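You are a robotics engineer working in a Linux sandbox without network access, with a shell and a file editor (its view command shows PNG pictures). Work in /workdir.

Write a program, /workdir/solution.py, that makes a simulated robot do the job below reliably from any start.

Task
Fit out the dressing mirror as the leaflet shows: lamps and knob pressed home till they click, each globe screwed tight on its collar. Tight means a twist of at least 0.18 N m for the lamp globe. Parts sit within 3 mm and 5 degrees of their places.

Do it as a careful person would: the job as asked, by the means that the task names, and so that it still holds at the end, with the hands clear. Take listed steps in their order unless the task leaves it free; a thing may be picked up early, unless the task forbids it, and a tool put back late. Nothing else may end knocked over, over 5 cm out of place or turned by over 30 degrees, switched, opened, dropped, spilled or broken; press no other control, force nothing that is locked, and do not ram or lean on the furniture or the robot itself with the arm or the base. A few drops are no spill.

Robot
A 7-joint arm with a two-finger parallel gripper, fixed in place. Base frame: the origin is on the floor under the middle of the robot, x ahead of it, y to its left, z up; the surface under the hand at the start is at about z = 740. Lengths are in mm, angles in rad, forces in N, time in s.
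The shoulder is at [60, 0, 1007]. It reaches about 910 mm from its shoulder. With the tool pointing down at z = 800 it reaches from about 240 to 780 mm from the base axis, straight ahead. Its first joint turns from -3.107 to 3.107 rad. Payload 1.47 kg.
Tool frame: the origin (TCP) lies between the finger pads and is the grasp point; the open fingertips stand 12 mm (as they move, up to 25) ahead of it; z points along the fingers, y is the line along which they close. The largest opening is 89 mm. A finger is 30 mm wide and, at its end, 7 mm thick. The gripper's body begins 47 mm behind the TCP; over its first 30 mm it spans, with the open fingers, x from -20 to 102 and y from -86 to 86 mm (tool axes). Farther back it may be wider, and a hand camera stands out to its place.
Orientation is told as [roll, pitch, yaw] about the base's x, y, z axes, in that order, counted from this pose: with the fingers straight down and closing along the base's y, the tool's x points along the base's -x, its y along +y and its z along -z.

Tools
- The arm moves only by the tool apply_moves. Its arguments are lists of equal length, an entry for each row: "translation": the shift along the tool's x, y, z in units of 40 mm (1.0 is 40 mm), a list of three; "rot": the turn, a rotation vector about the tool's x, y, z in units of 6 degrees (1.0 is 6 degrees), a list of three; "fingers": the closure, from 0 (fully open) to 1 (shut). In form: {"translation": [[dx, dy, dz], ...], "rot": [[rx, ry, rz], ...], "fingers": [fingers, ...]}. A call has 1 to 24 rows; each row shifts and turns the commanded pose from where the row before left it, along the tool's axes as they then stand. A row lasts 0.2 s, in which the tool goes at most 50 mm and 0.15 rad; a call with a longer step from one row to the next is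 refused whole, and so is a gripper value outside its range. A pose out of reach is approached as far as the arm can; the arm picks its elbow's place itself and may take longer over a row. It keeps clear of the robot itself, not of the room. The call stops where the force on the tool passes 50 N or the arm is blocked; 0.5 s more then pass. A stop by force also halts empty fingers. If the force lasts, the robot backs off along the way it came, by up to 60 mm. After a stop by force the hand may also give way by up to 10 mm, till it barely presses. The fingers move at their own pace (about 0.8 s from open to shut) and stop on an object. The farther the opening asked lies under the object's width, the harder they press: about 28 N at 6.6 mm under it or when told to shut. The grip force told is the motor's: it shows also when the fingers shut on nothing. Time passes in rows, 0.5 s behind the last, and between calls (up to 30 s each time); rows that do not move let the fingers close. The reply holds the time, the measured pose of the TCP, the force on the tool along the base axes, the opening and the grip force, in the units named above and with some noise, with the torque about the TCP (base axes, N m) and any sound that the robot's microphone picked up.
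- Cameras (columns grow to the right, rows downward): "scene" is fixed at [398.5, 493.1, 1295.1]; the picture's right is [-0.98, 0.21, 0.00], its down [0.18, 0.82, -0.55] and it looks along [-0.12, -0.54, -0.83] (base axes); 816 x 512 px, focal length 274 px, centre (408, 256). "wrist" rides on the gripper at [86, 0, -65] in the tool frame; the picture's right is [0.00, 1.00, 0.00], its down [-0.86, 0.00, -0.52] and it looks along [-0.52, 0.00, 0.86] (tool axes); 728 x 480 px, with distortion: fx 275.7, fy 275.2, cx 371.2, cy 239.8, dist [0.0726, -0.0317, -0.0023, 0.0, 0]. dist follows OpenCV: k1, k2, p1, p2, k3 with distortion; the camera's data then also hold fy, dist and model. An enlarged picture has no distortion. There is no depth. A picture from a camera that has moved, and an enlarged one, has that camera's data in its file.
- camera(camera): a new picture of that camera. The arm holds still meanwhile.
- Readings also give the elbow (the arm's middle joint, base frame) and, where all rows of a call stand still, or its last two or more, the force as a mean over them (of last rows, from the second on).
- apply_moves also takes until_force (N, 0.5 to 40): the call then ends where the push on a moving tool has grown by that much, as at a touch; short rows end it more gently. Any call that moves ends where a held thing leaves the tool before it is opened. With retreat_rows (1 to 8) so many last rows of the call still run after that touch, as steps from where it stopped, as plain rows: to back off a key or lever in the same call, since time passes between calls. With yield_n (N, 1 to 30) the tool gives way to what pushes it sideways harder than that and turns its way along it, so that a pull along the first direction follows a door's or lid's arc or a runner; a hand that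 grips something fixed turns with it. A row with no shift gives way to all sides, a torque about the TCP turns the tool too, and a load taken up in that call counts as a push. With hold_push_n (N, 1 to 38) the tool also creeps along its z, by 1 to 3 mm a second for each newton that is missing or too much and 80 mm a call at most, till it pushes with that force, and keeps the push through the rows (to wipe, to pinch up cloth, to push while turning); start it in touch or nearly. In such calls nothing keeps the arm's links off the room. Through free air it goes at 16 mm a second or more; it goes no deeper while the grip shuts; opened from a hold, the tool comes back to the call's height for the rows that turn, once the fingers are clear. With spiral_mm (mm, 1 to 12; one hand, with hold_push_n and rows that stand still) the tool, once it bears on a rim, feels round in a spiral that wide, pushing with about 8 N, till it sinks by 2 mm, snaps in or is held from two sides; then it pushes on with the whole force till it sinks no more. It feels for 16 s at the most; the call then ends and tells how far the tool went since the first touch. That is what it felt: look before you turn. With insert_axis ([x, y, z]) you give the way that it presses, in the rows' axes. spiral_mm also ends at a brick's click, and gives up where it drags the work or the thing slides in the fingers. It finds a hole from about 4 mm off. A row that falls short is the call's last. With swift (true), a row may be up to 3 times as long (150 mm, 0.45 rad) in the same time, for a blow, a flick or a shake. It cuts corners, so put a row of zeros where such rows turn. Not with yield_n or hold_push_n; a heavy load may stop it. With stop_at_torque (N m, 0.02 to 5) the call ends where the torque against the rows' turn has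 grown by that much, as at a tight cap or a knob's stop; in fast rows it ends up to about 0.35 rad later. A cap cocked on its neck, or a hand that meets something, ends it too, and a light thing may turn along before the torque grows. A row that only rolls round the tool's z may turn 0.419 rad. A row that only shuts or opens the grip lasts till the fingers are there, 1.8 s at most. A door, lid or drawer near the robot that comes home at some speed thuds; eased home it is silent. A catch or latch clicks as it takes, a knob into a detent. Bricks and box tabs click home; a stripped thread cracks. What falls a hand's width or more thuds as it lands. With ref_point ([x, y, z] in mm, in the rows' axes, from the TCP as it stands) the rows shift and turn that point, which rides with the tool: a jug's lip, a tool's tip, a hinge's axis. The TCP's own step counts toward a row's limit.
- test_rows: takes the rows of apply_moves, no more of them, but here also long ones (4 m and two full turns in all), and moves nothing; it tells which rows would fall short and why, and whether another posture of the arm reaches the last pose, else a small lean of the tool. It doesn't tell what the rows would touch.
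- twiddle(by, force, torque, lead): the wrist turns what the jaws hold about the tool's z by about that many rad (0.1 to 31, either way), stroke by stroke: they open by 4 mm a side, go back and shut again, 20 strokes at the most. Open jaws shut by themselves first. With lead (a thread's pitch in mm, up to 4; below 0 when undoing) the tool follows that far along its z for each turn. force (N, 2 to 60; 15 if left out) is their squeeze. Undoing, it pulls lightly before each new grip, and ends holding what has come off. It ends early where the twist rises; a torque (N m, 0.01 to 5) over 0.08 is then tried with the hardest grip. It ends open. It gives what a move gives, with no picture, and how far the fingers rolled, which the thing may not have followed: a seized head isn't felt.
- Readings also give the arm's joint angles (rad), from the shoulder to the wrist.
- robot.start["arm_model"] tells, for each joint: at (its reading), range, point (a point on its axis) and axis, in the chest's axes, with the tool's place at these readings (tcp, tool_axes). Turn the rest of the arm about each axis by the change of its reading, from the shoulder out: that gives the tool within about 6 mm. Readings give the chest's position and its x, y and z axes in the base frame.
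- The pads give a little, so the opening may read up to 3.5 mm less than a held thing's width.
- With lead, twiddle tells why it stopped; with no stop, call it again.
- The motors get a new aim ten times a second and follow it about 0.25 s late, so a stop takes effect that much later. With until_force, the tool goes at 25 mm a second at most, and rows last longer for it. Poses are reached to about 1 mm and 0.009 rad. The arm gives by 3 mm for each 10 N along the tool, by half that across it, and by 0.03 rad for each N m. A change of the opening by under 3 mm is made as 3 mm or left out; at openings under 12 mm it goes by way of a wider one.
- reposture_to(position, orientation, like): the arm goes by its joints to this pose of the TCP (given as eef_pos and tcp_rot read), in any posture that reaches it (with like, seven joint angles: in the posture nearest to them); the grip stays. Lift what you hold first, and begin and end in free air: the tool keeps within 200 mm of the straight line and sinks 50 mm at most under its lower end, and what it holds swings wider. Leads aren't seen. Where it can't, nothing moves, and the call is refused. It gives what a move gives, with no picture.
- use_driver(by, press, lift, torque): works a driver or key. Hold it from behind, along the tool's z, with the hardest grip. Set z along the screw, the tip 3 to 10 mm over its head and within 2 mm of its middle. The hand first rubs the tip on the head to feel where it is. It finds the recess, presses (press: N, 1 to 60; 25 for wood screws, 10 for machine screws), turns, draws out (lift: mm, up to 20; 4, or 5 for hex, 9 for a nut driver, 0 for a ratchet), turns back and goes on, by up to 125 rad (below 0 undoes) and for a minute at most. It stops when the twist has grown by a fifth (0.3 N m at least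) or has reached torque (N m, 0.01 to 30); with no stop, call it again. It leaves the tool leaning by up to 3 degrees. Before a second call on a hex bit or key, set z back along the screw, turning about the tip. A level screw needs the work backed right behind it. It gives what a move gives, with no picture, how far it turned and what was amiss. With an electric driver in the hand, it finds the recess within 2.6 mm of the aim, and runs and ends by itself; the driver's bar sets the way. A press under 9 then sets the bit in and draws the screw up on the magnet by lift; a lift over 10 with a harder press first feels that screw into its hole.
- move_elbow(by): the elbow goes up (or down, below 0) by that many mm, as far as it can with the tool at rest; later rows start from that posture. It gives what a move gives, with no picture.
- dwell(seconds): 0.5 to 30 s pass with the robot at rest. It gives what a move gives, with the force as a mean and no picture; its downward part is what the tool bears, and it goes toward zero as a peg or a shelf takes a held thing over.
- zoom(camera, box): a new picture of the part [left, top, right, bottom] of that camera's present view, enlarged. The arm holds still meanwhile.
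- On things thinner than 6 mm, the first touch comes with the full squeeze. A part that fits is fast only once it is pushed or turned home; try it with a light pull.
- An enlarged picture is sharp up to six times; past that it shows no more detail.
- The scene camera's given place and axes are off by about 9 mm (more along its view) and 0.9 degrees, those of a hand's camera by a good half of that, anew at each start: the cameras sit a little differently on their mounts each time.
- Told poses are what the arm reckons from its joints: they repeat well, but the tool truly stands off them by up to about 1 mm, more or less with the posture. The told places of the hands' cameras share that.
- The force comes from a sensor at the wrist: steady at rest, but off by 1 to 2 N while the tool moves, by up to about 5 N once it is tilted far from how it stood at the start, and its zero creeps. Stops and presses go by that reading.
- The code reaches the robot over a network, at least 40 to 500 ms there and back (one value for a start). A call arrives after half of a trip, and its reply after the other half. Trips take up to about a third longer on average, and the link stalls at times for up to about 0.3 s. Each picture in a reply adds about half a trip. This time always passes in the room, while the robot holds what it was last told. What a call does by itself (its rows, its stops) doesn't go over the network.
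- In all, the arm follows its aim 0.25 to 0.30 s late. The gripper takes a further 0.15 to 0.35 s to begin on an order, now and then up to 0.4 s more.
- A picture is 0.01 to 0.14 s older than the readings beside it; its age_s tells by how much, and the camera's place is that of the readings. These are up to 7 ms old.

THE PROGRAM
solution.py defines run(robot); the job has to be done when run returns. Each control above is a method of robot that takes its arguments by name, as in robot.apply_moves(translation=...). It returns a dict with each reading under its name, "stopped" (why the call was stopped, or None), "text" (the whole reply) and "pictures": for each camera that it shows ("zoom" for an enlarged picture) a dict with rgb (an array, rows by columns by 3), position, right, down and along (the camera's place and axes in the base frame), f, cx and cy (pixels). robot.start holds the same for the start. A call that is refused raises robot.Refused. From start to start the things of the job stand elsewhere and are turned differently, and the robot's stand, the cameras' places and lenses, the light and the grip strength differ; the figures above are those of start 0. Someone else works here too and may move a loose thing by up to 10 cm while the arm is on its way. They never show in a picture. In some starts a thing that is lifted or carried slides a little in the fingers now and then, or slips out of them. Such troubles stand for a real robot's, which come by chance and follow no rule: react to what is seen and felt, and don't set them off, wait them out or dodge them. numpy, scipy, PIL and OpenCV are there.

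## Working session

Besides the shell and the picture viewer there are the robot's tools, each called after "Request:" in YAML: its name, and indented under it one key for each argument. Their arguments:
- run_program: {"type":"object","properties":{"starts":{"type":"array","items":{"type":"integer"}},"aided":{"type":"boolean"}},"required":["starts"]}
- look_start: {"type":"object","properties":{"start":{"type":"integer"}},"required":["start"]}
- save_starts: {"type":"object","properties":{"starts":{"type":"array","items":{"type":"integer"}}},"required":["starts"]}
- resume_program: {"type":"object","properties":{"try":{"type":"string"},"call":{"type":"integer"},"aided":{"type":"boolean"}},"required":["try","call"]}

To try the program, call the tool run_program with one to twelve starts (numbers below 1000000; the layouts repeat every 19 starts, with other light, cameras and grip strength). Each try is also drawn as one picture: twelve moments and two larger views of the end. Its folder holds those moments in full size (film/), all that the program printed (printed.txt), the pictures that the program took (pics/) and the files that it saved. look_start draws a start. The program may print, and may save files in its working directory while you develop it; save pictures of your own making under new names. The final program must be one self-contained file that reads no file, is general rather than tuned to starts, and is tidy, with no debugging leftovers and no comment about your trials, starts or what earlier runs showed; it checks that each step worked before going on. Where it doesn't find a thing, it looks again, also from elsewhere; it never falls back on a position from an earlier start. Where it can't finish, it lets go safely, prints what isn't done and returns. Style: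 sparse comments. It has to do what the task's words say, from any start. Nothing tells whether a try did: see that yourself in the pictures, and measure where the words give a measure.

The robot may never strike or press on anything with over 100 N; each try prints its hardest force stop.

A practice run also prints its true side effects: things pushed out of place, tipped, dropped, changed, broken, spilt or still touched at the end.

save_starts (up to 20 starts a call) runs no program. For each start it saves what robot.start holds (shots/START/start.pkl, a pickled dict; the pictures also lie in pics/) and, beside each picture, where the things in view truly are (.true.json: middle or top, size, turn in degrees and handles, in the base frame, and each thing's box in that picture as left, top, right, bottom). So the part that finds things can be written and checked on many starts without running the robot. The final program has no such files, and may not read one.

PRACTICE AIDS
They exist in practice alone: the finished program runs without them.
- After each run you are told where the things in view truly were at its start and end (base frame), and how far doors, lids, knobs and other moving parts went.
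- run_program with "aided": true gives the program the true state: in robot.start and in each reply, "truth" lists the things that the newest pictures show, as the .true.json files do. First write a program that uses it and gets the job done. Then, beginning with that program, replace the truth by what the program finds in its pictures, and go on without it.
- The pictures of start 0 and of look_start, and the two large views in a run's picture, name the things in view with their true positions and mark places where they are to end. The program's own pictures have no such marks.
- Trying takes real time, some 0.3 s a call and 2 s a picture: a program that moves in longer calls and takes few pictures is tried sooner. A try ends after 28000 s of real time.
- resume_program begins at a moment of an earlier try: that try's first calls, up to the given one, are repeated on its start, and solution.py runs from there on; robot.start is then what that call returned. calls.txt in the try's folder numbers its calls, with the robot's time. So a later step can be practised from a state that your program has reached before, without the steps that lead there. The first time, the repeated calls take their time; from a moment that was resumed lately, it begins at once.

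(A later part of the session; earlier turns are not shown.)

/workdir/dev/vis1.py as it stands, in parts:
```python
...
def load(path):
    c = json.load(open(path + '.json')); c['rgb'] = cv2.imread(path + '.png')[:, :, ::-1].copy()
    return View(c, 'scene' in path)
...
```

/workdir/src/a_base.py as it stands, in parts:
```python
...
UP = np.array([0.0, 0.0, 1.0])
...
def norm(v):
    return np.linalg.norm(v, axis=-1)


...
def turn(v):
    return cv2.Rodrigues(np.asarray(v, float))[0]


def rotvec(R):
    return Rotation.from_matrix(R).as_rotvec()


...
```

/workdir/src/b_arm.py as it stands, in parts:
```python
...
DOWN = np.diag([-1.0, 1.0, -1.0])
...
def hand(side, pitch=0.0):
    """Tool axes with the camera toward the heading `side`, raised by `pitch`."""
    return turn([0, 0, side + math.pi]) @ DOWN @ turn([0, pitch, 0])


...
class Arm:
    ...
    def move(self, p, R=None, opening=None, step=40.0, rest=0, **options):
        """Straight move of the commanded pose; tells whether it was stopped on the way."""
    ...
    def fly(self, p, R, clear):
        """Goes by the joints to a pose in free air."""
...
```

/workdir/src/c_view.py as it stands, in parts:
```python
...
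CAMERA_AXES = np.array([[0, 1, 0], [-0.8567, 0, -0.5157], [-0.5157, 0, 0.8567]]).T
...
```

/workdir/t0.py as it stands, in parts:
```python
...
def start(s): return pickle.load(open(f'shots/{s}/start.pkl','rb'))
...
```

```bash
cd /workdir; cat src/i_job.py; cat dev/debug.py build.py crops.py
```

```text
# ---------------------------------------------------------------- the job

STEPS = (("collar", range(6)), ("warm", range(4)), ("daylight", (4, 5)), ("globe", range(6)), ("knob", (SHAFT,)))
SURVEY = ((-70, 220), (-70, 470), (170, 440), (170, 220), (200, 0), (170, -220), (170, -440), (-70, -470), (-70, -220))
OUTSKIRTS = ((-150, 0), (-130, 330), (30, 680), (330, 330), (330, -330), (30, -680), (-130, -330))
ENGAGED = {"collar": 9.0, "warm": 4.5, "daylight": 4.5, "globe": 2.3, "knob": 4.0}
DITHER = ((0, 0), (0, 0), (1.1, 0), (-1.1, 0), (0, 1.1), (0, -1.1))
TIGHT = 0.3


class Stuck(Exception):
    """The job cannot go on."""


class Job:
    def __init__(self, robot):
        self.robot, self.arm, self.world = robot, Arm(robot), World()
        self.held = None
        self.strayed = None

    # ---- moving and looking

    def carried(self):
        """The held part in the base frame."""
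        return Part(self.held.kind, self.arm.p + self.arm.R @ self.held.p, self.arm.R @ self.held.axis)

    def excess(self):
        """A function that tells how deep the hand and its load would lie in their surroundings at a pose."""
        around = skyline(self.world, 22)
        points = np.vstack([fingers(self.arm.width), BODY]
                           + ([self.held.shape.skin(self.held.p, self.held.axis, 40)] if self.held else []))
        return lambda p, R: around.depth(p + points @ R.T)

    def go(self, p, R=None, **options):
        if self.arm.move(p, R, **options) or norm(self.arm.p - p) > 4:
            raise Setback("the hand did not get where it was sent")

    def travel(self, p, R):
        """Up, across in free air, and straight down to a pose."""
        arm, excess = self.arm, self.excess()
        if norm(p - arm.p) < 70 and norm(rotvec(arm.R.T @ R)) < 0.4 and p[2] > arm.p[2] - 10 and excess(p, R) < 15:
            return self.go(p, R)
        if excess(*arm.aim) > -24 and arm.move(arm.aim[0] + (excess(*arm.aim) + 28) * UP):
            raise Setback("the hand was stopped as it rose")
        rise = max(excess(p, R) + 25, 0)
        arm.fly(p + rise * UP, R, lambda p, R: excess(p, R) < -12)
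        if rise:
            self.go(p)

    def snap(self, *balls):
        """An enlarged wrist picture that takes in some (centre, radius) balls, blind where the fingers show."""
        arm, corners = self.arm, []
        for centre, size in balls:
            x = ((centre - arm.p) @ arm.R - CAMERA) @ CAMERA_AXES
            corners += [PICTURE / 2 + FOCAL * (x[:2] + way * size * norm(x) / x[2]) / x[2] for way in (-1, 1)]
        low, high = np.min(corners, 0), np.max(corners, 0)
        size = PICTURE * np.clip(((high - low) / PICTURE).max(), 1 / 5, 1 / 1.3)
        corner = np.clip((low + high - size) / 2, 0, PICTURE - size)
        reply = self.robot.zoom(camera="wrist", box=[int(c) for c in np.r_[corner, corner + size]])
        view = View(reply["pictures"]["zoom"], arm.mount)
        for finger in np.split(fingers(arm.width), 2):
            view.blind |= hull(view.blind.shape, view.pixels(arm.p + finger @ arm.R.T))
        if self.held:
            load = self.carried()
            view.blind |= hull(view.blind.shape, view.pixels(load.shape.skin(load.p, load.axis, 7)))
        debug_view(self, view, reply)  #DEBUG
        return view

    def look(self, p, distance, size, side=0.0, lean=0.0):
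        """A picture of the things round p, from as near the wished side and lean as the arm can manage."""
        excess, poses = self.excess(), []
        for turned, leant in grid(np.arange(-3, 5) * math.pi / 4, [0, 0.25, 0.5]):
            pose = viewpoint(p, distance, bearing(p) + side + turned, lean + leant)
            poses.append((strain(*pose, (0,)) + 0.7 * abs(turned) + 3 * leant + max(excess(*pose) + 20, 0), pose))
        for cost, pose in sorted(poses, key=lambda option: option[0])[:3]:
            if cost < 30:
                try:
                    self.travel(*pose)
                    return [self.snap((p, size))]
                except Setback:
                    self.check_hold()
        return []

    # ---- finding things

    def fit_frame(self, views, mount=None):
        world = self.world
        for reach in (20, 6):
            sightings = sight_sockets(views, world.frame, [world.mark(i) for i in range(SHAFT)], reach)
            if len({tuple(xy) for _, xy, _, _ in sightings}) < 4:
                return False
            world.frame, misses = adjust(world.frame, sightings, mount)
        note("frame", world.frame.centre, world.frame.yaw / DEG, self.arm.mount, len(misses), np.percentile(misses, [50, 80, 100]))  #DEBUG
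        return np.percentile(misses, 80) < 1.2

    def find_frame(self):
        """Spots the frame, first with the scene camera, and gives a wrist picture of it."""
        world = self.world
        yaws = np.arange(0, 360, 3) * DEG if world.frame is None else world.frame.yaw + np.arange(-60, 61, 3) * DEG
        frame, quality = spot_frame(View(self.robot.camera(camera="scene")["pictures"]["scene"]), yaws)
        places = [frame.centre] if quality > 0.15 else [world.frame.centre] if world.frame else []
        for place in places + [at_height(SHOULDER + 550 * flat(bearing(self.arm.p) + a), DECK) for a in (0, 0.6, -0.6, 1.2, -1.2)]:
            for view in self.look(place, 310, 170):
                frame, quality = spot_frame(view, yaws)
                if quality > 0.2:
                    world.frame = frame
                    return [view]
        raise Stuck("the mirror frame is not to be seen")

    def refind_frame(self):
        for _ in range(3):
            if self.fit_frame(self.find_frame() + self.look(self.world.frame.centre, 290, 170, lean=0.4)):
                return
        raise Stuck("the sockets are not to be seen")

    def sweep(self, spots):
        frame = self.world.frame
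        ahead = frame.yaw + round(wrap(bearing(frame.centre) - frame.yaw) / (math.pi / 2)) * math.pi / 2
        places = [Slab(frame.centre, ahead).point(xy, TABLE) for xy in spots]
        return [view for p in places for view in self.look(p, 330, 175, wrap(ahead - bearing(p)) / 2)]

    def get_bearings(self):
        """Finds the frame, calibrates the wrist camera on its sockets and surveys the table."""
        world = self.world
        for _ in range(3):
            views = self.find_frame()
            for side, lean in ((-1.5, 0), (1.5, 0), (0, 0.6)):
                views += self.look(world.frame.centre, 290, 160, side, lean)
            views += self.sweep(SURVEY)
            self.fit_frame(views, self.arm.mount)
            world.chart(views)
            socket = min((world.seat(i, RIM) for i in range(SHAFT)), key=lambda p: abs(radius(p) - 580))
            near = [view for side, lean in ((0, 0.6), (-1.5, -0.3), (0, -0.3), (1.5, -0.3))
                    for view in self.look(socket, 175, 55, side, lean)]
            if self.fit_frame(views + near, self.arm.mount):
                return self.restock(views)
        raise Stuck("the camera cannot be calibrated on the sockets")

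    def restock(self, views, on_frame=False):
        """Brings the list of loose parts up to date with what the pictures show."""
        world, known = self.world, []
        for part in world.parts:
            if best_views(world, views, part.p, 2 * part.shape.size):
                again = settle(world, views, part.kind, part.p, 5, [part.axis])
                if again is None or again.score < CREDIBLE:
                    note("gone", part.kind, part.p, again and again.score)  #DEBUG
                    continue
                part.p, part.axis, part.score = again.p, again.axis, again.score
            known.append(part)

        def allowed(p):
            return world.may_hold(p) and (on_frame or not world.frame.covers(p)) and any(shows(v, p, 30) for v in views)

        world.parts = find_parts(world, views, allowed, known)
        debug_stock(self, views, known)  #DEBUG

    def choose(self, kind):
        """The loose part of a kind that is easiest to take; searches ever wider while there is none."""
        world = self.world
        if self.strayed is not None:
            place, self.strayed = at_height(self.strayed, BOARD), None
            self.restock(self.look(place, 300, 160) + self.look(place, 280, 150, lean=0.45), on_frame=True)
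        for spots in (((0, 0),) + SURVEY, OUTSKIRTS, ((30, 60), (-30, -60)) + SURVEY, None):
            parts = [part for part in world.parts if part.kind == kind and len(part.failed) < 5]
            if any(part.score > 0.8 for part in parts) or (parts and spots is not OUTSKIRTS and len(parts[0].failed) < 1):
                break
            if spots is None:
                raise Stuck(f"no loose {kind} is to be found")
            self.restock(self.sweep(spots), on_frame=True)

        def effort(part):
            grasp = plan_grasp(world, part)
            return (grasp.cost if grasp else 60) + 3 * len(part.failed) + 100 * max(0.9 - part.score, 0)

        return min(parts, key=effort)

    # ---- taking and holding

    def pick(self, part):
        world, arm = self.world, self.arm
        views = self.look(part.p, 225, 80)
        self.restock(views)
        twins = [x for x in world.parts if x.kind == part.kind and norm(x.p - part.p) < 15]
        if not twins:
            self.strayed = part.p
            raise Setback(f"the {part.kind} is not where it was")
        part, grasp = twins[0], plan_grasp(world, twins[0])
        for _ in range(3):
            if grasp is None:
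                part.failed += (DOWN,)
                raise Setback(f"there is no room to take the {part.kind}")
            arm.grip(grasp.opening + 8)
            self.travel(grasp.above(HOVER), grasp.R)
            views = views[:1] + [self.snap((part.p, 36))]
            again = settle(world, views, part.kind, part.p, 5, [part.axis])
            debug_fit(self, views[-1], again, "hover")  #DEBUG
            if again is None or likeness(views[-1:], part.kind, again.p, again.axis) < 0.4:
                part.failed += (grasp.R,)
                raise Setback(f"the {part.kind} does not show under the hand")
            part.p, part.axis = again.p, again.axis
            before, grasp = grasp, plan_grasp(world, part, grasp.R)
            if grasp and norm(rotvec(before.R.T @ grasp.R)) < 0.3:
                break
        else:
            raise Setback(f"no grasp on the {part.kind} holds up")
        note("grasp", part.kind, part.p, tilt(part.axis) / DEG, "cost", grasp.cost, "pitch", math.asin(grasp.R[2, 0]) / DEG, grasp.width, grasp.opening, (part.p - grasp.p) @ grasp.R)  #DEBUG
        part.failed += (grasp.R,)
        self.go(grasp.above(HOVER - 10), grasp.R, opening=grasp.opening)
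        if arm.move(grasp.p, step=3, until_force=5):
            note("touch", arm.p - grasp.p)  #DEBUG
            if arm.p[2] > grasp.p[2] + 2:
                raise Setback(f"the fingers met something beside the {part.kind}")
            arm.move(arm.p + 0.7 * UP)
        arm.grip(0)
        note("shut", arm.width, arm.last["wrist_force"])  #DEBUG
        if not 12 < arm.width < grasp.width + 3:
            arm.grip(grasp.opening)
            raise Setback(f"the fingers missed the {part.kind}")
        world.parts.remove(part)
        self.held = Part(part.kind, (part.p - arm.p) @ arm.R * [1, 0, 1], part.axis @ arm.R)
        self.go(grasp.above(HOVER), step=15)
        if arm.width < grasp.width - 3.5:
            self.gauge(self.snap((self.carried().p, 34)))

    def check_hold(self):
        if self.held and self.arm.width < 10:
            kind, self.strayed, self.held = self.held.kind, self.carried().p, None
            raise Setback(f"the {kind} slipped from the fingers")

    def gauge(self, view):
        """Measures how the held part lies in the fingers."""
        self.check_hold()
        arm, load, view = self.arm, self.carried(), copy.copy(view)
        view.blind = np.zeros_like(view.blind)
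        swung = [turn(arm.R[:, 1] * angle * DEG) @ load.axis for angle in (0, -12, 12, -25, 25)]
        for axes, reach in ((swung, 7), (fan((0, 1), (30, 8), (60, 14), (90, 18), (120, 14), (150, 8), (180, 1)), 16)):
            guesses = [(score, p, axis) for axis in axes for score, p in scan(view, load.shape, load.p, axis, reach)]
            guesses = [(0, load.p, load.axis)] + sorted(guesses, key=lambda guess: -guess[0])[:3]
            fits = [fit([view], load.shape, p, axis, True, 0.05) for _, p, axis in guesses]
            scores = [likeness([view], load.kind, *pose) for pose in fits]
            p, axis = fits[int(np.argmax(scores + np.eye(len(fits))[0] * 0.05))]
            debug_fit(self, view, Part(load.kind, p, axis, max(scores)), "held")  #DEBUG
            if max(scores) > 0.55:
                note("held", (p - arm.p) @ arm.R - self.held.p, upright_pitch(self.held.axis) / DEG, upright_pitch(axis @ arm.R) / DEG, (axis @ arm.R)[1] / DEG, scores)  #DEBUG
                self.held.p, self.held.axis = (p - arm.p) @ arm.R, axis @ arm.R
                if load.kind == "collar" and self.held.axis[2] > 0:
                    self.held.axis = -self.held.axis
                return
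        raise Setback(f"the {load.kind} does not show in the fingers")

    def let_go(self):
        self.arm.grip(self.arm.width + 11)
        self.held = None

    def lay_down(self):
        """Lays the held part on a free spot, so that it can be taken in a better way."""
        world, arm, before = self.world, self.arm, None
        for _ in range(4):
            pose = plan_laying(world, self.held, arm.width, arm.p, before)
            if pose is None:
                raise Setback("there is no free spot within reach")
            p, R = pose
            if before is not None and norm(rotvec(before[1].T @ R)) < 0.3 and norm(before[0] - p) < 25:
                break
            self.travel(p + HOVER * UP, R)
            self.gauge(self.snap((self.carried().p, 34)))
            before = pose
        self.travel(p + 30 * UP, R)
        stopped = arm.move(p - 0.7 * UP, step=2.5, until_force=4)
        self.check_hold()
        note("lay", stopped, arm.p - p, self.carried(), math.asin(R[2, 0]) / DEG)  #DEBUG
        if stopped and arm.p[2] > p[2] + 4:
            self.restock(self.look(self.carried().p * [1, 1, 0] + BOARD * UP, 260, 110))
            raise Setback("the spot is not free")
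        world.parts.append(self.carried())
        self.let_go()
        self.go(arm.aim[0] + HOVER * UP)

    # ---- fitting

    def sight_seat(self, views, number):
        """The middle of a seat as the pictures show it."""
        shape, z = self.world.mark(number)
        expected = self.world.seat(number, z)
        for _, p in scan(views[0], shape, expected, UP, 5):
            p, _ = fit(views, shape, p, UP, height=0.5)
            note("seat", p - expected, support(views, shape, p, UP))  #DEBUG
            debug_fit(self, views[-1], (shape, p, UP), "seat")  #DEBUG
            if support(views, shape, p, UP) > 0.25 and norm(p - expected) < 4:
                return p
        self.refind_frame()
        raise Setback("the frame is not where it was")

    def insert(self, number):
        """Lowers the held part onto its seat; gives the seat's middle, or None if the part sits badly in the hand."""
        world, arm, held = self.world, self.arm, self.held
        entry = (SHAFT_TOP if number == SHAFT else RIM) + held.shape.below(UP)
        seat, R = world.seat(number, RIM), None
        for dither in DITHER:
            pose = plan_seating(world, held, arm.width, at_height(seat, SEATED[held.kind]), R)
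            if pose is None:
                return None
            R, views = pose[1], []
            hover = at_height(seat, entry + (60 if held.kind == "globe" else 42)) - R @ held.p
            if number == SHAFT:
                self.travel(hover - 70 * flat(heading(R[:, 0])), R)
                views.append(self.snap((world.seat(number, SHAFT_TOP), 20)))
            self.travel(hover, R)
            views.append(self.snap((self.carried().p, held.shape.size + 7), (seat, 24)))
            self.gauge(views[-1])
            if regrasps(held.kind, held.axis, 7):
                return None
            seat = self.sight_seat(views, number)
            aim = seat + turn(heading(R[:, 0]) * UP)[:, :2] @ dither
            p, R = plan_seating(world, held, arm.width, at_height(aim, SEATED[held.kind]), R) or (None, None)
            room = 0 if p is None else entry - (p + R @ held.p)[2]
            if room < 3.5:
                return None
            if norm(rotvec(arm.R.T @ R)) > 0.15:
                continue
            self.go(at_height(p, arm.p[2] - 8), R)
            if not arm.move(p + (room + 3) * UP, step=5, until_force=6):
                arm.move(p, step=1.2, until_force=4)
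            self.check_hold()
            depth = entry - self.carried().p[2]
            note("insert", held.kind, number, "room", room, "depth", depth, "off", (arm.p - p)[:2], arm.last["wrist_force"], arm.sounds)  #DEBUG
            if depth > min(ENGAGED[held.kind], room - 1):
                return seat
            self.go(arm.aim[0] + 30 * UP)
        raise Setback(f"the {held.kind} does not go onto its seat")

    def inspect(self, kind, seat, low, high):
        """Checks in a picture that a part stands upright on a seat, between two heights over its place."""
        goal = at_height(seat, SEATED[kind])
        view = self.snap((goal, 36))
        shape, origin = (LIT_SOCKET, at_height(seat, RIM)) if kind in LAMPS else (SHAPES[kind], goal)
        score, rise = max((support([view], shape, origin + rise * UP, UP), rise) for rise in np.arange(-4, 14, 0.5))
        note("inspect", kind, score / USUAL_SUPPORT[kind], rise)  #DEBUG
        debug_fit(self, view, (shape, origin + rise * UP, UP), "insp")  #DEBUG
        return score > 0.55 * USUAL_SUPPORT[kind] and low <= rise <= high

    def press(self, kind, seat):
        """Presses a lamp or the knob with the shut fingertips until it clicks."""
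        arm = self.arm
        p = at_height(seat, SEATED[kind] + SHAPES[kind].profile[:, 1].max() + tip(0))
        arm.grip(0)
        excess = self.excess()
        R = min((hand(bearing(p) + side) for side in np.arange(12) * 30 * DEG),
                key=lambda R: strain(p, R) + abs(R[:, 1] @ flat(bearing(p))) + excess(p + 15 * UP, R) / 10)
        self.travel(p + 15 * UP, R)
        arm.move(p - 3 * UP, step=1.5, until_force=4)
        note("press touch", arm.p - p, arm.last["stopped"])  #DEBUG
        # The arm yields outward under load, so the push slants inward.
        push = -UP - 0.33 * flat(bearing(p))
        for force in (28, 38, 40):
            if "snap" in arm.sounds or arm.p[2] < p[2] - 2.5:
                break
            arm.move(arm.aim[0] + push * (force / 1.3 + max(arm.p[2] - p[2], 0)), step=2, until_force=force)
            note("press", force, arm.p - p, arm.last["wrist_force"], arm.last["stopped"], arm.sounds)  #DEBUG
        arm.move(p + HOVER * UP, opening=50)
        return "snap" in arm.sounds

    def screw(self, seat):
        """Turns the globe that rests on a socket's thread until it is tight."""
        arm = self.arm
        if norm((arm.p - seat)[:2]) > 1.5 or tilt(-arm.R[:, 2]) > 3 * DEG:
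            p = at_height(seat, self.carried().p[2] + tip(arm.width) - 8)
            arm.grip(arm.width + 14)
            self.go(p, hand(heading(arm.R[:, 0])), step=10)
        self.held = None
        for _ in range(3):
            reply = arm.read(self.robot.twiddle(by=25, force=15, torque=TIGHT, lead=2))
            note("twiddle", arm.p - seat, arm.width, {k: reply.get(k) for k in ("stopped", "fingers rolled", "strokes")}, arm.sounds)  #DEBUG
            if reply["stopped"]:
                break
        arm.aim = arm.p, arm.R
        arm.grip(66)
        arm.move(arm.aim[0] + 55 * UP)
        return "torque" in str(reply["stopped"])

    def secure(self, kind, seat):
        """Makes an inserted part fast and tells whether it is."""
        arm = self.arm
        if kind == "globe":
            return self.screw(seat) and self.inspect(kind, seat, -3, 2.5)
        self.let_go()
        arm.move(arm.aim[0] + (HOVER + 8) * UP)
        if kind == "collar":
            return self.inspect(kind, seat, -3, 2.5)
        return self.inspect(kind, seat, -4, 12) and self.press(kind, seat) and self.inspect(kind, seat, -3, 2.5)

    def install(self, kind, number):
        arm, balks = self.arm, 0
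        for _ in range(16):
            try:
                self.check_hold()
                if not self.held:
                    self.pick(self.choose(kind))
                    balks = 0
                arm.sounds = ""
                balks += 1
                seat = None if balks > 2 or regrasps(kind, self.held.axis, 7) else self.insert(number)
                if seat is None:
                    self.lay_down()
                elif self.secure(kind, seat):
                    return self.world.fitted[number].append(kind)
                else:
                    self.strayed = seat
                    raise Setback(f"the {kind} is not home")
            except (Setback, self.robot.Refused) as trouble:
                note("TROUBLE", trouble)  #DEBUG
                pass
                debug_trouble(self)  #DEBUG
        raise Stuck(f"the {kind} could not be fitted")

    def withdraw(self):
        arm = self.arm
        try:
            self.check_hold()
            if self.held:
                self.lay_down()
        except (Setback, self.robot.Refused):
            if self.held:
                arm.move(at_height(arm.p, BOARD), step=4, until_force=4)
                self.let_go()
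        arm.move(arm.aim[0] + max(self.excess()(*arm.aim) + 100, 0) * UP)

    def undone(self):
        return [f"{kind} on {'the shaft' if number == SHAFT else f'socket {number + 1}'}"
                for kind, numbers in STEPS for number in numbers if kind not in self.world.fitted[number]]


def run(robot):
    job = Job(robot)
    try:
        if not debug_resume(job):  #DEBUG
            job.get_bearings()  #DEDENT
        for kind, numbers in STEPS:
            for number in numbers:
                if debug_skip(job, kind, number): continue  #DEBUG
                job.install(kind, number)
    except (Stuck, Setback, robot.Refused) as trouble:
        print(f"Stopping: {trouble}")
    finally: debug_end(job)  #DEBUG
    job.withdraw()
    print("Not done: " + ", ".join(job.undone()) if job.undone() else "The mirror is fitted out.")


import pickle, time, os
np.set_printoptions(precision=1, suppress=True, linewidth=250)
DBG = dict(n=0, crops=[], job=None, t0=time.time(), truth=[], views={})
def fmt(x):
    if isinstance(x, (float, np.floating)): return '%.2f' % x
    if isinstance(x, list): return '[' + ' '.join(fmt(y) for y in x) + ']'
    if isinstance(x, Part): return '%s%s t%.0f' % (x.kind, x.p, tilt(x.axis) / DEG)
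    return str(x)
def note(*a):
    print('%4.0f #%d' % (DBG['job'].arm.last['clock'] if DBG['job'] else 0, DBG['n']), *[fmt(x) for x in a], file=open('log.txt', 'a'), flush=True)
def debug_view(job, view, reply):
    DBG['n'] += 1; DBG['job'] = job; DBG['truth'] = reply.get('truth') or []
    view.number = DBG['n']
    if SAVE_VIEWS:
        pic = reply['pictures']['zoom']; os.makedirs('v', exist_ok=True)
        pickle.dump(dict(pic, tp=job.arm.p, tR=job.arm.R, width=job.arm.width, mount=job.arm.mount.copy(), truth=DBG['truth'], held=job.held and (job.held.kind, job.held.p, job.held.axis)), open('v/%03d.pkl' % DBG['n'], 'wb'))
def truth_gap(kind, p):
    T = [t for t in DBG['truth'] if kind in t['name'] and norm(p - t['centre']) < 15]
    return [(np.round(p - t['centre'], 1), t['tilt']) for t in T[:1]]
def debug_fit(job, view, x, tag):
    if x is None: return note(tag, 'no fit')
    if isinstance(x, Part):
        if tag == 'hover': note(tag, x, x.score, likeness([view], x.kind, x.p, x.axis), *truth_gap(x.kind, x.p))
        x = x.shape, x.p, x.axis
    sh, p, ax = x; k = 200 / (3.2 * max(sh.size, 16) * view.scale(p))
    im = cv2.resize(view.rgb, None, fx=k, fy=k, interpolation=cv2.INTER_AREA if k < 1 else cv2.INTER_CUBIC)
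    for a, b in (view.pixels(sh.outline(p, ax, view.eye, 1.0)[0]) + .5) * k - .5:
        if 0 <= a < im.shape[1] - 1 and 0 <= b < im.shape[0] - 1: im[int(round(b)), int(round(a))] = (0, 255, 0)
    u = (view.pixels(p) + .5) * k
    im = cv2.getRectSubPix(im, (200, 200), (float(np.round(u[0])) - .5, float(np.round(u[1])) - .5))
    cv2.putText(im, '%d %s' % (DBG['n'], tag), (2, 12), 0, 0.45, (255, 0, 0), 1)
    os.makedirs('c', exist_ok=True); cv2.imwrite('c/%03d_%s.png' % (DBG['n'], tag), im[:, :, ::-1])
def debug_stock(job, views, known):
    new = [x for x in job.world.parts if x not in known]; lost = [x for x in known if x not in job.world.parts]
    if new or lost: note('stock +', *['%s(%d,%d,%d t%d %.2f)' % (x.kind, *x.p, tilt(x.axis) / DEG, x.score) for x in new if x.kind != 'cup' or known], '-', *lost)
def debug_trouble(job):
    note('  at', job.arm.p, job.arm.width, job.arm.last['stopped'], job.arm.last['text'][-160:].replace('\n', ' | ') if job.arm.last['stopped'] else '')
def debug_skip(job, kind, number):
    if kind in job.world.fitted[number]: return True
    note('=====', kind, number, 'real %.0f' % (time.time() - DBG['t0']))
    w = job.world
    state = dict(clock=job.arm.last['clock'], mount=job.arm.mount, fitted=w.fitted, white=w.white, top=np.packbits(w.top), tall=w.tall.astype(np.uint16), closure=job.arm.closure,
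                 slabs=[(s.centre, s.yaw, s.half) for s in [w.frame] + w.boards], parts=[(x.kind, x.p, x.axis, x.score) for x in w.parts])
    import zlib; os.makedirs('s', exist_ok=True); open('s/%s%d.z' % (kind, number), 'wb').write(zlib.compress(pickle.dumps(state)))
    if ONLY is not None and (kind, number) not in ONLY: return True
def load_state(w, state):
    w.fitted, w.white, w.tall = state['fitted'], state['white'], state['tall'].astype(np.float32)
    w.top = np.unpackbits(state['top'])[:w.top.size].reshape(w.top.shape) > 0
    w.frame, *w.boards = [Slab(*s) for s in state['slabs']]; w.parts = [Part(*x) for x in state['parts']]
def debug_resume(job):
    DBG['job'] = job
    if not STATE: return False
    import zlib, base64; state = pickle.loads(zlib.decompress(base64.b64decode(STATE)))
    load_state(job.world, state); job.arm.mount[:] = state['mount']; job.arm.closure = state['closure']
    job.arm.read(job.arm.last); job.arm.aim = job.arm.p, job.arm.R
    return True
def debug_end(job):
    note('end', 'real %.0f' % (time.time() - DBG['t0']))
import sys, base64, glob, re
opt = dict(a.split('=', 1) for a in sys.argv[1:])
s = ''.join(open(f).read() for f in sorted(glob.glob('/workdir/src/*.py')))
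if opt.get('final'):
    s = ''.join(l[4:].replace('  #DEDENT', '') if '#DEDENT' in l else l for l in s.splitlines(True) if '#DEBUG' not in l)
else:
    s += open('/workdir/dev/debug.py').read()
    s += 'SAVE_VIEWS = %s\nONLY = %s\nSTATE = %r\n' % (opt.get('views', 'True'), opt.get('only', 'None'), opt.get('state') and base64.b64encode(open(opt['state'], 'rb').read()).decode())
compile(s, 'solution.py', 'exec'); open('/workdir/solution.py', 'w').write(s)
import sys, glob, cv2, numpy as np
d, pat = sys.argv[1], sys.argv[2] if len(sys.argv) > 2 else ''
lo, hi = (int(sys.argv[3]), int(sys.argv[4])) if len(sys.argv) > 4 else (0, 999)
F = [f for f in sorted(glob.glob(f'runs/{d}/c/*{pat}*.png')) if lo <= int(f.split('/')[-1][:3]) <= hi][:40]
I = [cv2.imread(f) for f in F]; n = min(8, len(I))
while len(I) % n: I.append(I[0] * 0)
cv2.imwrite('my/o.png', np.vstack([np.hstack(I[i:i + n]) for i in range(0, len(I), n)]))
```

```bash
cd /workdir; python3 crops.py 021_start0; tail -30 runs/021_start0/calls.txt | cut -c1-200; ls runs/021_start0; cat runs/021_start0/printed.txt
```

```text
103 219.4 s apply_moves
104 221.7 s apply_moves
105 224.0 s apply_moves
106 225.1 s apply_moves
107 226.5 s reposture_to
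108 226.8 s zoom
109 228.3 s apply_moves
110 228.7 s zoom
111 230.1 s apply_moves
112 232.3 s apply_moves
113 234.9 s apply_moves
114 235.9 s apply_moves
115 237.2 s reposture_to
116 237.6 s zoom
117 239.0 s apply_moves
118 239.3 s zoom
119 240.7 s apply_moves
120 243.0 s apply_moves
121 246.3 s apply_moves
122 247.8 s apply_moves
123 249.1 s apply_moves
124 249.4 s zoom
125 251.5 s apply_moves
126 254.2 s reposture_to
127 255.3 s apply_moves
128 258.6 s apply_moves
129 261.8 s apply_moves
130 263.0 s apply_moves
131 263.3 s zoom
132 264.8 s apply_moves
c
calls.txt
film
film.png
log.txt
pics
printed.txt
s
solution.py
v
Not done: collar on socket 2, collar on socket 3, collar on socket 5, collar on socket 6, warm on socket 1, warm on socket 2, warm on socket 3, warm on socket 4, daylight on socket 5, daylight on socket 6, globe on socket 1, globe on socket 2, globe on socket 3, globe on socket 4, globe on socket 5, globe on socket 6
```

View /workdir/my/o.png

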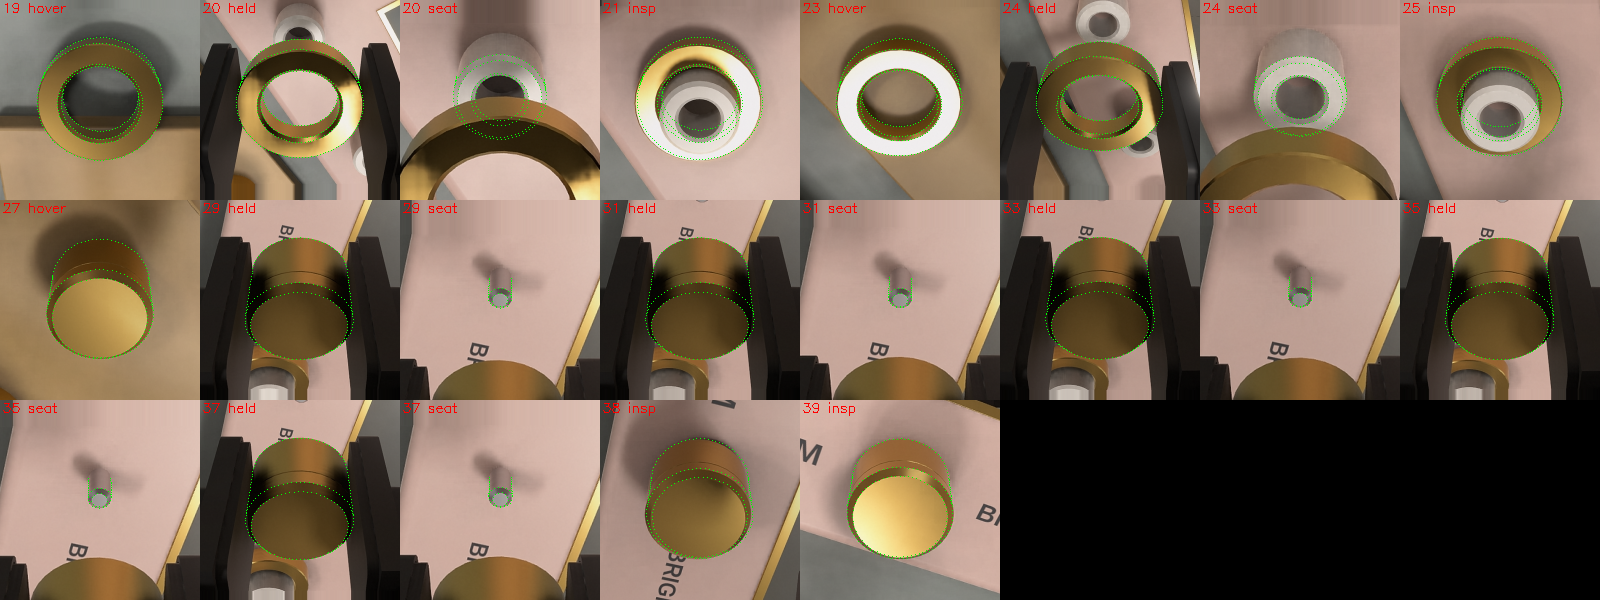

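```bash
cd /workdir; cat t0.py; python3 - <<'E'
import pickle,numpy as np
np.set_printoptions(precision=2,suppress=True)
for n in (20,24,28,29,31,33,35,37,38,39):
    d=pickle.load(open(f'runs/021_start0/v/{n:03d}.pkl','rb'))
    print(n,d['tp'],d['tR'][:,0],d['held'])
    for t in d['truth']:
        if d['held'] and d['held'][0] in t['name'] and np.linalg.norm(np.array(t['centre'])-d['tp'])<40 or 'knob' in t['name'] and n>37:
            print('   ',t, (np.array(t['centre'])-d['tp'])@d['tR'])
print([t['name'] for t in d['truth']])
E
```

```text
import pickle,json,glob,time,sys,os
np_mods='a_base b_arm c_view d_frame e_shape f_detect g_world h_plan i_job'.split()
exec(''.join(open(f'src/{n}.py').read() for n in np_mods if os.path.exists(f'src/{n}.py')))
np.set_printoptions(precision=2, suppress=True, linewidth=170)
def save(n, ims, cols=2, size=(728, 480)):
    ims = [cv2.resize(i['rgb'] if isinstance(i, dict) else i, size, interpolation=cv2.INTER_AREA) for i in ims]
    while len(ims) % cols: ims.append(ims[0]*0)
    cv2.imwrite(n, np.vstack([np.hstack(ims[i:i+cols]) for i in range(0, len(ims), cols)])[:, :, ::-1])
RUNS={0:'018',2:'018',5:'019',9:'019',12:'019',13:'019',16:'019',4:'019'}
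def data(s): return pickle.load(open(f'runs/{RUNS[s]}_start{s}/views.pkl','rb'))
def start(s): return pickle.load(open(f'shots/{s}/start.pkl','rb'))
def overlay(v, items, k=1, im=None):
    im = cv2.resize(v.rgb, None, fx=k, fy=k, interpolation=cv2.INTER_CUBIC) if im is None else im
    for sh,p,ax,*lab in items:
        for x,y in (v.pixels(sh.outline(p,ax,v.eye,0.7)[0])+.5)*k-.5:
            if 0<=x<im.shape[1]-1 and 0<=y<im.shape[0]-1: im[int(round(y)),int(round(x))]=(0,255,0)
        if lab:
            u=v.pixels(p)*k; cv2.putText(im,lab[0],(int(u[0])-20,int(u[1])),0,0.45,(255,0,0),1)
    return im
def crop(v, sh, p, ax, size=200, lab=''):
    k=size/(2.6*sh.size*v.scale(p)); im=overlay(v,[(sh,p,ax)],k); u=(v.pixels(p)+.5)*k
    im=cv2.getRectSubPix(im,(size,size),(float(u[0]),float(u[1]))); cv2.putText(im,lab,(2,12),0,0.45,(255,0,0),1); return im
def truth(L):
    T={}
    for v in L:
        for t in v['truth']: T[(t['name'],tuple(t['centre']))]=t
    return list(T.values())
def calib(s, verbose=False, use=None):
    L=data(s); mount=np.zeros(7); V=[View(v,mount) for v in L]
    fr,q=spot_frame(V[0]); use=use or (range(5) if s in (5,12) else range(len(V)))
    for reach in (20,6):
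        S=sight_sockets([V[i] for i in use],fr,[(SOCKET,RIM)]*6,reach); fr,m=adjust(fr,S,mount)
    if verbose: print(s,round(q,2),fr.centre,round(fr.yaw/DEG-90,1),[(t['centre'],t['yaw']) for t in L[0]['truth'] if 'frame' in t['name']],mount,len(m),np.percentile(m,[50,90,100]))
    return L,V,fr,mount

def world(s):
    L,V,fr,mount=calib(s); W=World(); W.frame=fr; W.chart(V[:4]+V[8:]); return L,V,W
20 [494.4   50.6  849.97] [-0.85  0.49  0.21] ('collar', array([-4.46,  0.  , 17.46]), array([ 0.21, -0.  , -0.98]))
    {'name': 'lamp collar', 'centre': [495.0, 52.0, 832.0], 'size': [40.0, 38.0, 8.0], 'yaw': -82.0, 'tilt': 0, 'foot_top_z': [828.0, 836.0]} [-3.58  1.51 17.61]
24 [654.8  280.   853.17] [ 0.97 -0.26  0.  ] ('collar', array([-0.05, -0.  , 21.7 ]), array([-0., -0., -1.]))
    {'name': 'lamp collar', 'centre': [655.0, 281.0, 831.0], 'size': [40.0, 38.0, 8.0], 'yaw': 36.0, 'tilt': 1, 'foot_top_z': [827.0, 836.0]} [-0.07 -0.97 22.17]
28 [498.6   98.6  848.57] [-0.26  0.96  0.  ] ('knob', array([-0.47, -0.  , 17.75]), array([ 0.,  0., -1.]))
29 [480.4  165.3  849.07] [-0.26  0.97  0.  ] ('knob', array([-0.47, -0.  , 17.75]), array([ 0.,  0., -1.]))
31 [480.4  166.1  848.47] [-0.26  0.97  0.  ] ('knob', array([-1.06,  0.34, 18.01]), array([ 0., -0., -1.]))
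33 [480.4  165.9  848.87] [-0.26  0.97  0.  ] ('knob', array([-1.23,  0.22, 17.79]), array([ 0., -0., -1.]))
35 [480.3  166.2  849.67] [-0.26  0.97  0.01] ('knob', array([-0.68,  0.48, 18.07]), array([ 0.01, -0.  , -1.  ]))
37 [480.2  165.7  849.47] [-0.26  0.97  0.01] ('knob', array([-1.26,  0.18, 17.86]), array([ 0.01,  0.  , -1.  ]))
38 [479.8  165.1  848.67] [-0.26  0.97  0.01] None
39 [480.5  164.2  855.67] [0.93 0.36 0.  ] None
['mirror frame', 'lamp collar', 'lamp collar', 'lamp collar', 'lamp collar', 'lamp collar', 'lamp collar', 'warm lamp capsule', 'lamp globe', 'daylight lamp capsule', 'lamp globe', 'warm lamp capsule', 'lamp globe', 'warm lamp capsule', 'lamp globe', 'daylight lamp capsule']
```

```bash
cd /workdir; python3 - <<'E'
from t0 import *
for n in (19,20,23,24,27,28,29,30,31,32,33,34,35,36,37,38,39):
    d=pickle.load(open(f'runs/021_start0/v/{n:03d}.pkl','rb'))
    A=np.array([d['right'],d['down'],d['along']]).T
    print(n,(np.array(d['position'])-d['mount'][6]*UP-d['tp'])@d['tR'], rotvec((d['tR']@CAMERA_AXES).T@A)*1000, d['f'],d['cx'],d['cy'],d.get('age_s'), d['position'])
print(d.keys())
E
sed -n 60,128p runs/021_start0/calls.txt | tr '\n' ';'
```

```text
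19 [ 86.2    0.56 -64.35] [-3.85 -0.39  2.93] 1033.6 388.4 167.6 0.107 [307.8 394.4 871. ]
20 [ 86.12   1.07 -64.19] [-2.31  0.69 -0.82] 856.4 387.0 21.1 0.116 [433.7  87.  930.9]
23 [ 86.2    0.52 -64.77] [-2.77  1.15  0.47] 1041.0 392.2 184.0 0.09 [425.7 427.5 887.1]
24 [ 86.69  -0.44 -64.5 ] [ 1.8  -0.66 -0.08] 797.2 385.3 97.5 0.095 [738.6 257.8 917.8]
27 [ 86.53   0.25 -63.71] [-3.03  1.48  0.62] 1033.6 392.2 178.9 0.113 [455.2 -54.  887.4]
28 [ 86.14   0.42 -65.  ] [-1.66  2.17  0.4 ] 1370.6 399.1 830.2 0.095 [476.3 181.8 913.7]
29 [ 86.07   0.35 -64.33] [-1.28  1.88  0.67] 831.5 386.3 86.9 0.105 [458.5 248.4 913.7]
30 [ 86.82   0.25 -64.53] [-1.45  2.01  0.47] 1371.5 403.9 842.6 0.108 [476.7 181.5 913.5]
31 [ 85.9    0.21 -64.53] [-1.26  1.99  0.09] 821.6 383.2 91.5 0.114 [458.4 249.  913.3]
32 [ 87.33   0.48 -64.05] [-3.27  0.34 -0.72] 1362.1 406.1 838.5 0.114 [476.9 181.6 913.6]
33 [ 86.45   0.63 -64.23] [-1.17  0.98  1.65] 811.5 384.3 93.4 0.1 [458.5 249.4 913.4]
34 [ 86.45   0.53 -64.4 ] [-1.16  1.59  0.3 ] 1389.7 399.6 838.5 0.092 [477.1 180.7 915.5]
35 [ 85.92   0.36 -64.4 ] [-1.43  0.83  1.53] 821.6 383.1 91.5 0.102 [458.6 248.4 915.4]
36 [ 86.65   0.67 -64.49] [-1.3   1.53  1.41] 1398.4 407.2 835.1 0.091 [476.9 181.4 915.5]
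37 [ 86.48   0.52 -64.29] [-0.97  1.29  1.64] 816.5 384.4 91.0 0.095 [458.2 248.4 915.1]
38 [ 86.51   0.32 -64.59] [-2.03  0.18 -0.9 ] 1066.4 385.5 207.5 0.114 [457.7 247.8 914.6]
39 [ 87.38  -0.14 -64.76] [0.02 0.88 0.07] 1102.1 397.8 242.2 0.112 [561.5 196.1 921. ]
dict_keys(['position', 'right', 'down', 'along', 'f', 'cx', 'cy', 'age_s', 'rgb', 'tp', 'tR', 'width', 'mount', 'truth', 'held'])
60 146.3 s apply_moves;61 149.6 s apply_moves;62 151.6 s apply_moves;63 153.3 s apply_moves;64 157.2 s reposture_to;65 157.5 s zoom;66 159.0 s apply_moves;67 161.1 s apply_moves;68 165.6 s apply_moves;69 167.1 s apply_moves;70 168.3 s apply_moves;71 168.7 s zoom;72 172.2 s reposture_to;73 172.5 s zoom;74 175.8 s apply_moves;75 179.7 s reposture_to;76 180.8 s apply_moves;77 181.1 s zoom;78 183.0 s apply_moves;79 186.3 s apply_moves;80 188.0 s apply_moves;81 189.7 s apply_moves;82 190.8 s apply_moves;83 192.9 s reposture_to;84 193.2 s zoom;85 194.6 s apply_moves;86 195.0 s zoom;87 196.3 s apply_moves;88 198.6 s apply_moves;89 201.0 s apply_moves;90 202.1 s apply_moves;91 203.7 s reposture_to;92 204.0 s zoom;93 205.5 s reposture_to;94 205.8 s zoom;95 207.2 s apply_moves;96 209.4 s apply_moves;97 211.8 s apply_moves;98 212.9 s apply_moves;99 214.2 s reposture_to;100 214.7 s zoom;101 216.9 s reposture_to;102 217.2 s zoom;103 219.4 s apply_moves;104 221.7 s apply_moves;105 224.0 s apply_moves;106 225.1 s apply_moves;107 226.5 s reposture_to;108 226.8 s zoom;109 228.3 s apply_moves;110 228.7 s zoom;111 230.1 s apply_moves;112 232.3 s apply_moves;113 234.9 s apply_moves;114 235.9 s apply_moves;115 237.2 s reposture_to;116 237.6 s zoom;117 239.0 s apply_moves;118 239.3 s zoom;119 240.7 s apply_moves;120 243.0 s apply_moves;121 246.3 s apply_moves;122 247.8 s apply_moves;123 249.1 s apply_moves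;124 249.4 s zoom;125 251.5 s apply_moves;126 254.2 s reposture_to;127 255.3 s apply_moves;128 258.6 s apply_moves;
```

```bash
cd /workdir; python3 - <<'E'
from t0 import *
X=[]
for s in range(19):
    S=start(s); d=S['pictures']['wrist']
    R=Rotation.from_euler("xyz", S["tcp_rot"]).as_matrix() @ DOWN
    A=np.array([d['right'],d['down'],d['along']]).T
    X.append(np.r_[(np.array(d['position'])-S['eef_pos'])@R, rotvec((R@CAMERA_AXES).T@A)*1000])
X=np.array(X); print(X, X.mean(0), X.std(0))
for r in ('018_start0','019_start5','019_start13'):
    L=pickle.load(open(f'runs/{r}/views.pkl','rb')); print(L[0].keys())
E
```

```text
[[ 86.06   0.2  -64.16  -4.    -1.2    0.71]
 [ 86.43  -0.43 -64.33  -3.5   -0.44   1.12]
 [ 86.1    0.1  -64.3   -0.31   1.3   -2.33]
 [ 86.1    0.34 -64.1   -1.11  -1.69  -1.48]
 [ 86.2   -0.5  -64.2   -1.03  -1.11   0.5 ]
 [ 86.9   -0.2  -64.4   -1.92  -0.98   0.81]
 [ 86.7    0.3  -64.2    0.5   -0.14   0.16]
 [ 86.07   0.2  -64.17   0.39   1.4   -1.17]
 [ 85.76  -0.34 -64.11  -4.58  -0.54  -1.83]
 [ 86.37  -0.53 -64.47  -1.22  -0.63  -1.04]
 [ 85.9    0.27 -64.1   -1.03  -1.45   0.94]
 [ 85.6   -0.04 -64.6   -2.28  -0.39  -0.08]
 [ 86.1    0.1  -64.5   -2.73  -0.41   0.1 ]
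 [ 86.4   -0.7  -64.5   -0.45  -0.29  -0.02]
 [ 86.7    0.3  -64.4   -1.61  -0.     1.72]
 [ 86.2   -0.33 -64.4   -2.5   -1.27   0.02]
 [ 86.3    0.7  -64.3   -1.61  -0.99   1.66]
 [ 87.2    0.52 -63.8   -2.28   1.16  -0.31]
 [ 86.     0.17 -64.2   -0.67   0.74  -0.65]] [ 86.27   0.01 -64.28  -1.68  -0.36  -0.06] [0.38 0.38 0.19 1.35 0.9  1.11]
dict_keys(['position', 'right', 'down', 'along', 'f', 'cx', 'cy', 'age_s', 'rgb', 'tag', 'tp', 'tR', 'q', 'truth'])
dict_keys(['position', 'right', 'down', 'along', 'f', 'cx', 'cy', 'age_s', 'rgb', 'tag', 'tp', 'tR', 'q', 'truth'])
dict_keys(['position', 'right', 'down', 'along', 'f', 'cx', 'cy', 'age_s', 'rgb', 'tag', 'tp', 'tR', 'q', 'truth'])
```

```bash
cd /workdir; cp solution.py my/prev_solution.py; cat > solution.py <<'E'
import numpy as np, cv2
def run(robot):
    np.set_printoptions(precision=2, suppress=True)
    ref=None
    for i in range(14):
        if i<7: r=robot.dwell(seconds=0.5)
        else: r=robot.apply_moves(translation=[[0,0,0]],rot=[[0,0,0]],fingers=[0])
        z=robot.zoom(camera='wrist',box=[300,60,421,140])['pictures']['zoom']
        g=cv2.cvtColor(z['rgb'],cv2.COLOR_RGB2GRAY).astype(np.float32)
        ref=g if ref is None else ref
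        print(r['eef_pos'],r['tcp_rot'],r['joint angles'],z['position'],z['along'],np.array(cv2.phaseCorrelate(ref,g)[0])/z['f']*400)
E
```

```text
(no output)
```

Request:
run_program:
  starts: [0]

```text
start 0: the program ran to its end; ended at 23 s after 28 calls; force stops 0; side effects: none; picture: runs/022_start0/film.png
truly, at the start (base frame, mm): mirror frame middle [575.0, 165.0, 763.0], turned -90.0 degrees; lamp collar middle [531.0, 562.0, 750.0], turned 56.0 degrees; lamp collar middle [515.0, 455.0, 752.0], turned -90.0 degrees; lamp collar middle [493.0, 379.0, 752.0], turned -168.0 degrees; lamp collar middle [447.0, 523.0, 752.0], turned -90.0 degrees; lamp collar middle [447.0, 455.0, 752.0], turned -90.0 degrees; lamp collar middle [402.0, 393.0, 749.0], turned -53.0 degrees; warm lamp capsule middle [713.0, 407.0, 748.0], turned 31.0 degrees; lamp globe middle [406.0, -33.0, 773.0], turned 178.0 degrees; daylight lamp capsule middle [691.0, 338.0, 748.0], turned -69.0 degrees; lamp globe middle [472.0, -307.0, 764.0], turned 75.0 degrees; warm lamp capsule middle [694.0, 405.0, 748.0], turned -148.0 degrees; lamp globe middle [505.0, -59.0, 773.0], turned -88.0 degrees; warm lamp capsule middle [419.0, 338.0, 748.0], turned 69.0 degrees; lamp globe middle [510.0, -183.0, 773.0], turned -88.0 degrees; daylight lamp capsule middle [540.0, 507.0, 756.0], turned 172.0 degrees
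truly, at the end (base frame, mm): mirror frame middle [575.0, 165.0, 763.0], turned -90.0 degrees; lamp collar middle [531.0, 562.0, 750.0], turned 56.0 degrees; lamp collar middle [515.0, 455.0, 752.0], turned -90.0 degrees; lamp collar middle [493.0, 379.0, 752.0], turned -168.0 degrees; lamp collar middle [447.0, 523.0, 752.0], turned -90.0 degrees; lamp collar middle [447.0, 455.0, 752.0], turned -90.0 degrees; lamp collar middle [402.0, 393.0, 749.0], turned -53.0 degrees; warm lamp capsule middle [713.0, 407.0, 748.0], turned 31.0 degrees; lamp globe middle [406.0, -33.0, 773.0], turned 178.0 degrees; daylight lamp capsule middle [691.0, 338.0, 748.0], turned -69.0 degrees; lamp globe middle [472.0, -307.0, 764.0], turned 75.0 degrees; warm lamp capsule middle [694.0, 405.0, 748.0], turned -148.0 degrees; lamp globe middle [505.0, -59.0, 773.0], turned -88.0 degrees; warm lamp capsule middle [419.0, 338.0, 748.0], turned 69.0 degrees; lamp globe middle [510.0, -183.0, 773.0], turned -88.0 degrees; daylight lamp capsule middle [540.0, 507.0, 756.0], turned 172.0 degrees
[408.4, -17.4, 1084.4] [0.002, 0.004, 0.0] [1.292, -0.859, -0.841, 2.075, -0.602, 1.698, -2.569] [ 322.6  -17.5 1149. ] [ 0.52  0.   -0.86] [0.12 0.  ]
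[408.4, -17.4, 1084.4] [0.002, 0.004, 0.0] [1.292, -0.859, -0.841, 2.075, -0.602, 1.698, -2.569] [ 322.6  -17.5 1149. ] [ 0.52  0.   -0.86] [0.12 0.01]
[408.4, -17.4, 1084.4] [0.0, 0.004, 0.0] [1.292, -0.859, -0.841, 2.075, -0.602, 1.698, -2.569] [ 322.6  -17.5 1149. ] [ 0.52  0.   -0.86] [0.13 0.02]
[408.4, -17.4, 1084.4] [0.002, 0.004, 0.0] [1.292, -0.859, -0.841, 2.075, -0.602, 1.698, -2.569] [ 322.6  -17.5 1149. ] [ 0.52  0.   -0.86] [0.13 0.01]
[408.4, -17.4, 1084.4] [0.002, 0.004, 0.0] [1.292, -0.859, -0.841, 2.075, -0.602, 1.698, -2.569] [ 322.6  -17.4 1149. ] [ 0.52  0.   -0.86] [0.11 0.01]
[408.4, -17.4, 1084.4] [0.002, 0.004, 0.0] [1.292, -0.859, -0.841, 2.075, -0.602, 1.698, -2.569] [ 322.6  -17.5 1149. ] [ 0.52  0.   -0.86] [0.12 0.01]
[408.4, -17.4, 1084.4] [0.002, 0.004, 0.0] [1.292, -0.859, -0.841, 2.075, -0.602, 1.698, -2.569] [ 322.6  -17.5 1149. ] [ 0.52  0.   -0.86] [0.13 0.01]
[408.4, -17.4, 1084.4] [0.0, 0.004, 0.0] [1.292, -0.859, -0.841, 2.075, -0.602, 1.698, -2.569] [ 322.6  -17.5 1149. ] [ 0.52  0.   -0.86] [0.12 0.01]
[408.4, -17.4, 1084.4] [0.002, 0.004, 0.0] [1.292, -0.859, -0.841, 2.075, -0.602, 1.698, -2.569] [ 322.6  -17.5 1149. ] [ 0.52  0.   -0.86] [0.13 0.01]
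[408.4, -17.4, 1084.4] [0.002, 0.004, 0.0] [1.292, -0.859, -0.841, 2.075, -0.602, 1.698, -2.569] [ 322.6  -17.5 1149. ] [ 0.52  0.   -0.86] [0.12 0.01]
[408.4, -17.4, 1084.4] [0.002, 0.004, 0.0] [1.292, -0.859, -0.841, 2.075, -0.602, 1.698, -2.569] [ 322.6  -17.5 1149. ] [ 0.52  0.   -0.86] [0.12 0.01]
[408.4, -17.4, 1084.4] [0.002, 0.004, 0.0] [1.292, -0.859, -0.841, 2.075, -0.602, 1.698, -2.569] [ 322.6  -17.5 1149. ] [ 0.52  0.   -0.86] [0.12 0.01]
[408.4, -17.4, 1084.4] [0.002, 0.004, 0.0] [1.292, -0.859, -0.841, 2.075, -0.602, 1.698, -2.569] [ 322.6  -17.5 1149. ] [ 0.52  0.   -0.86] [0.11 0.  ]
[408.4, -17.4, 1084.4] [0.002, 0.004, 0.0] [1.292, -0.859, -0.841, 2.075, -0.602, 1.698, -2.569] [ 322.6  -17.5 1149. ] [ 0.52  0.   -0.86] [0.11 0.01]
```

```bash
cd /workdir; cat src/a_base.py src/b_arm.py src/c_view.py | grep -v '#DEBUG' > solution.py; cat >> solution.py <<'E'
def run(robot):
    np.set_printoptions(precision=2, suppress=True)
    arm=Arm(robot); C=np.array([86.27,0,-64.28]); CA=CAMERA_AXES@turn([-0.0017,0,0])
    def show(tag):
        z=robot.zoom(camera='wrist',box=[300,60,421,140])['pictures']['zoom']
        A=turn(rotvec(np.array([z['right'],z['down'],z['along']]).T)); R=A@CA.T; p=np.array(z['position'])-R@C
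        print(tag,'cam-aim',p-arm.aim[0],rotvec(R@arm.aim[1].T)*1000,'read-aim',arm.p-arm.aim[0],rotvec(arm.R@arm.aim[1].T)*1000)
    for xy,side,pitch in (((480,165),1.8,0),((655,280),0,0.3),((500,50),3.1,1.1),((650,50),1.5,0)):
        p=np.r_[xy,1000.]; R=hand(side,pitch)
        try: arm.fly(p,R,lambda p,R:True)
        except Setback: continue
        show('fly'); show('again')
        arm.move(p-8*UP); show('-8')
        arm.move(p-38*UP,step=5,until_force=6); show('-38')
        arm.move(p-50*UP,step=1.2,until_force=4); show('-50')
        arm.move(p-50*UP+[0.5,0,0]); show('x.5')
        arm.move(p-50*UP+[0.5,0.5,0]); show('y.5')
        arm.move(p-50*UP+[0.5,0.5,0]); show('0')
E
```

```text
(no output)
```

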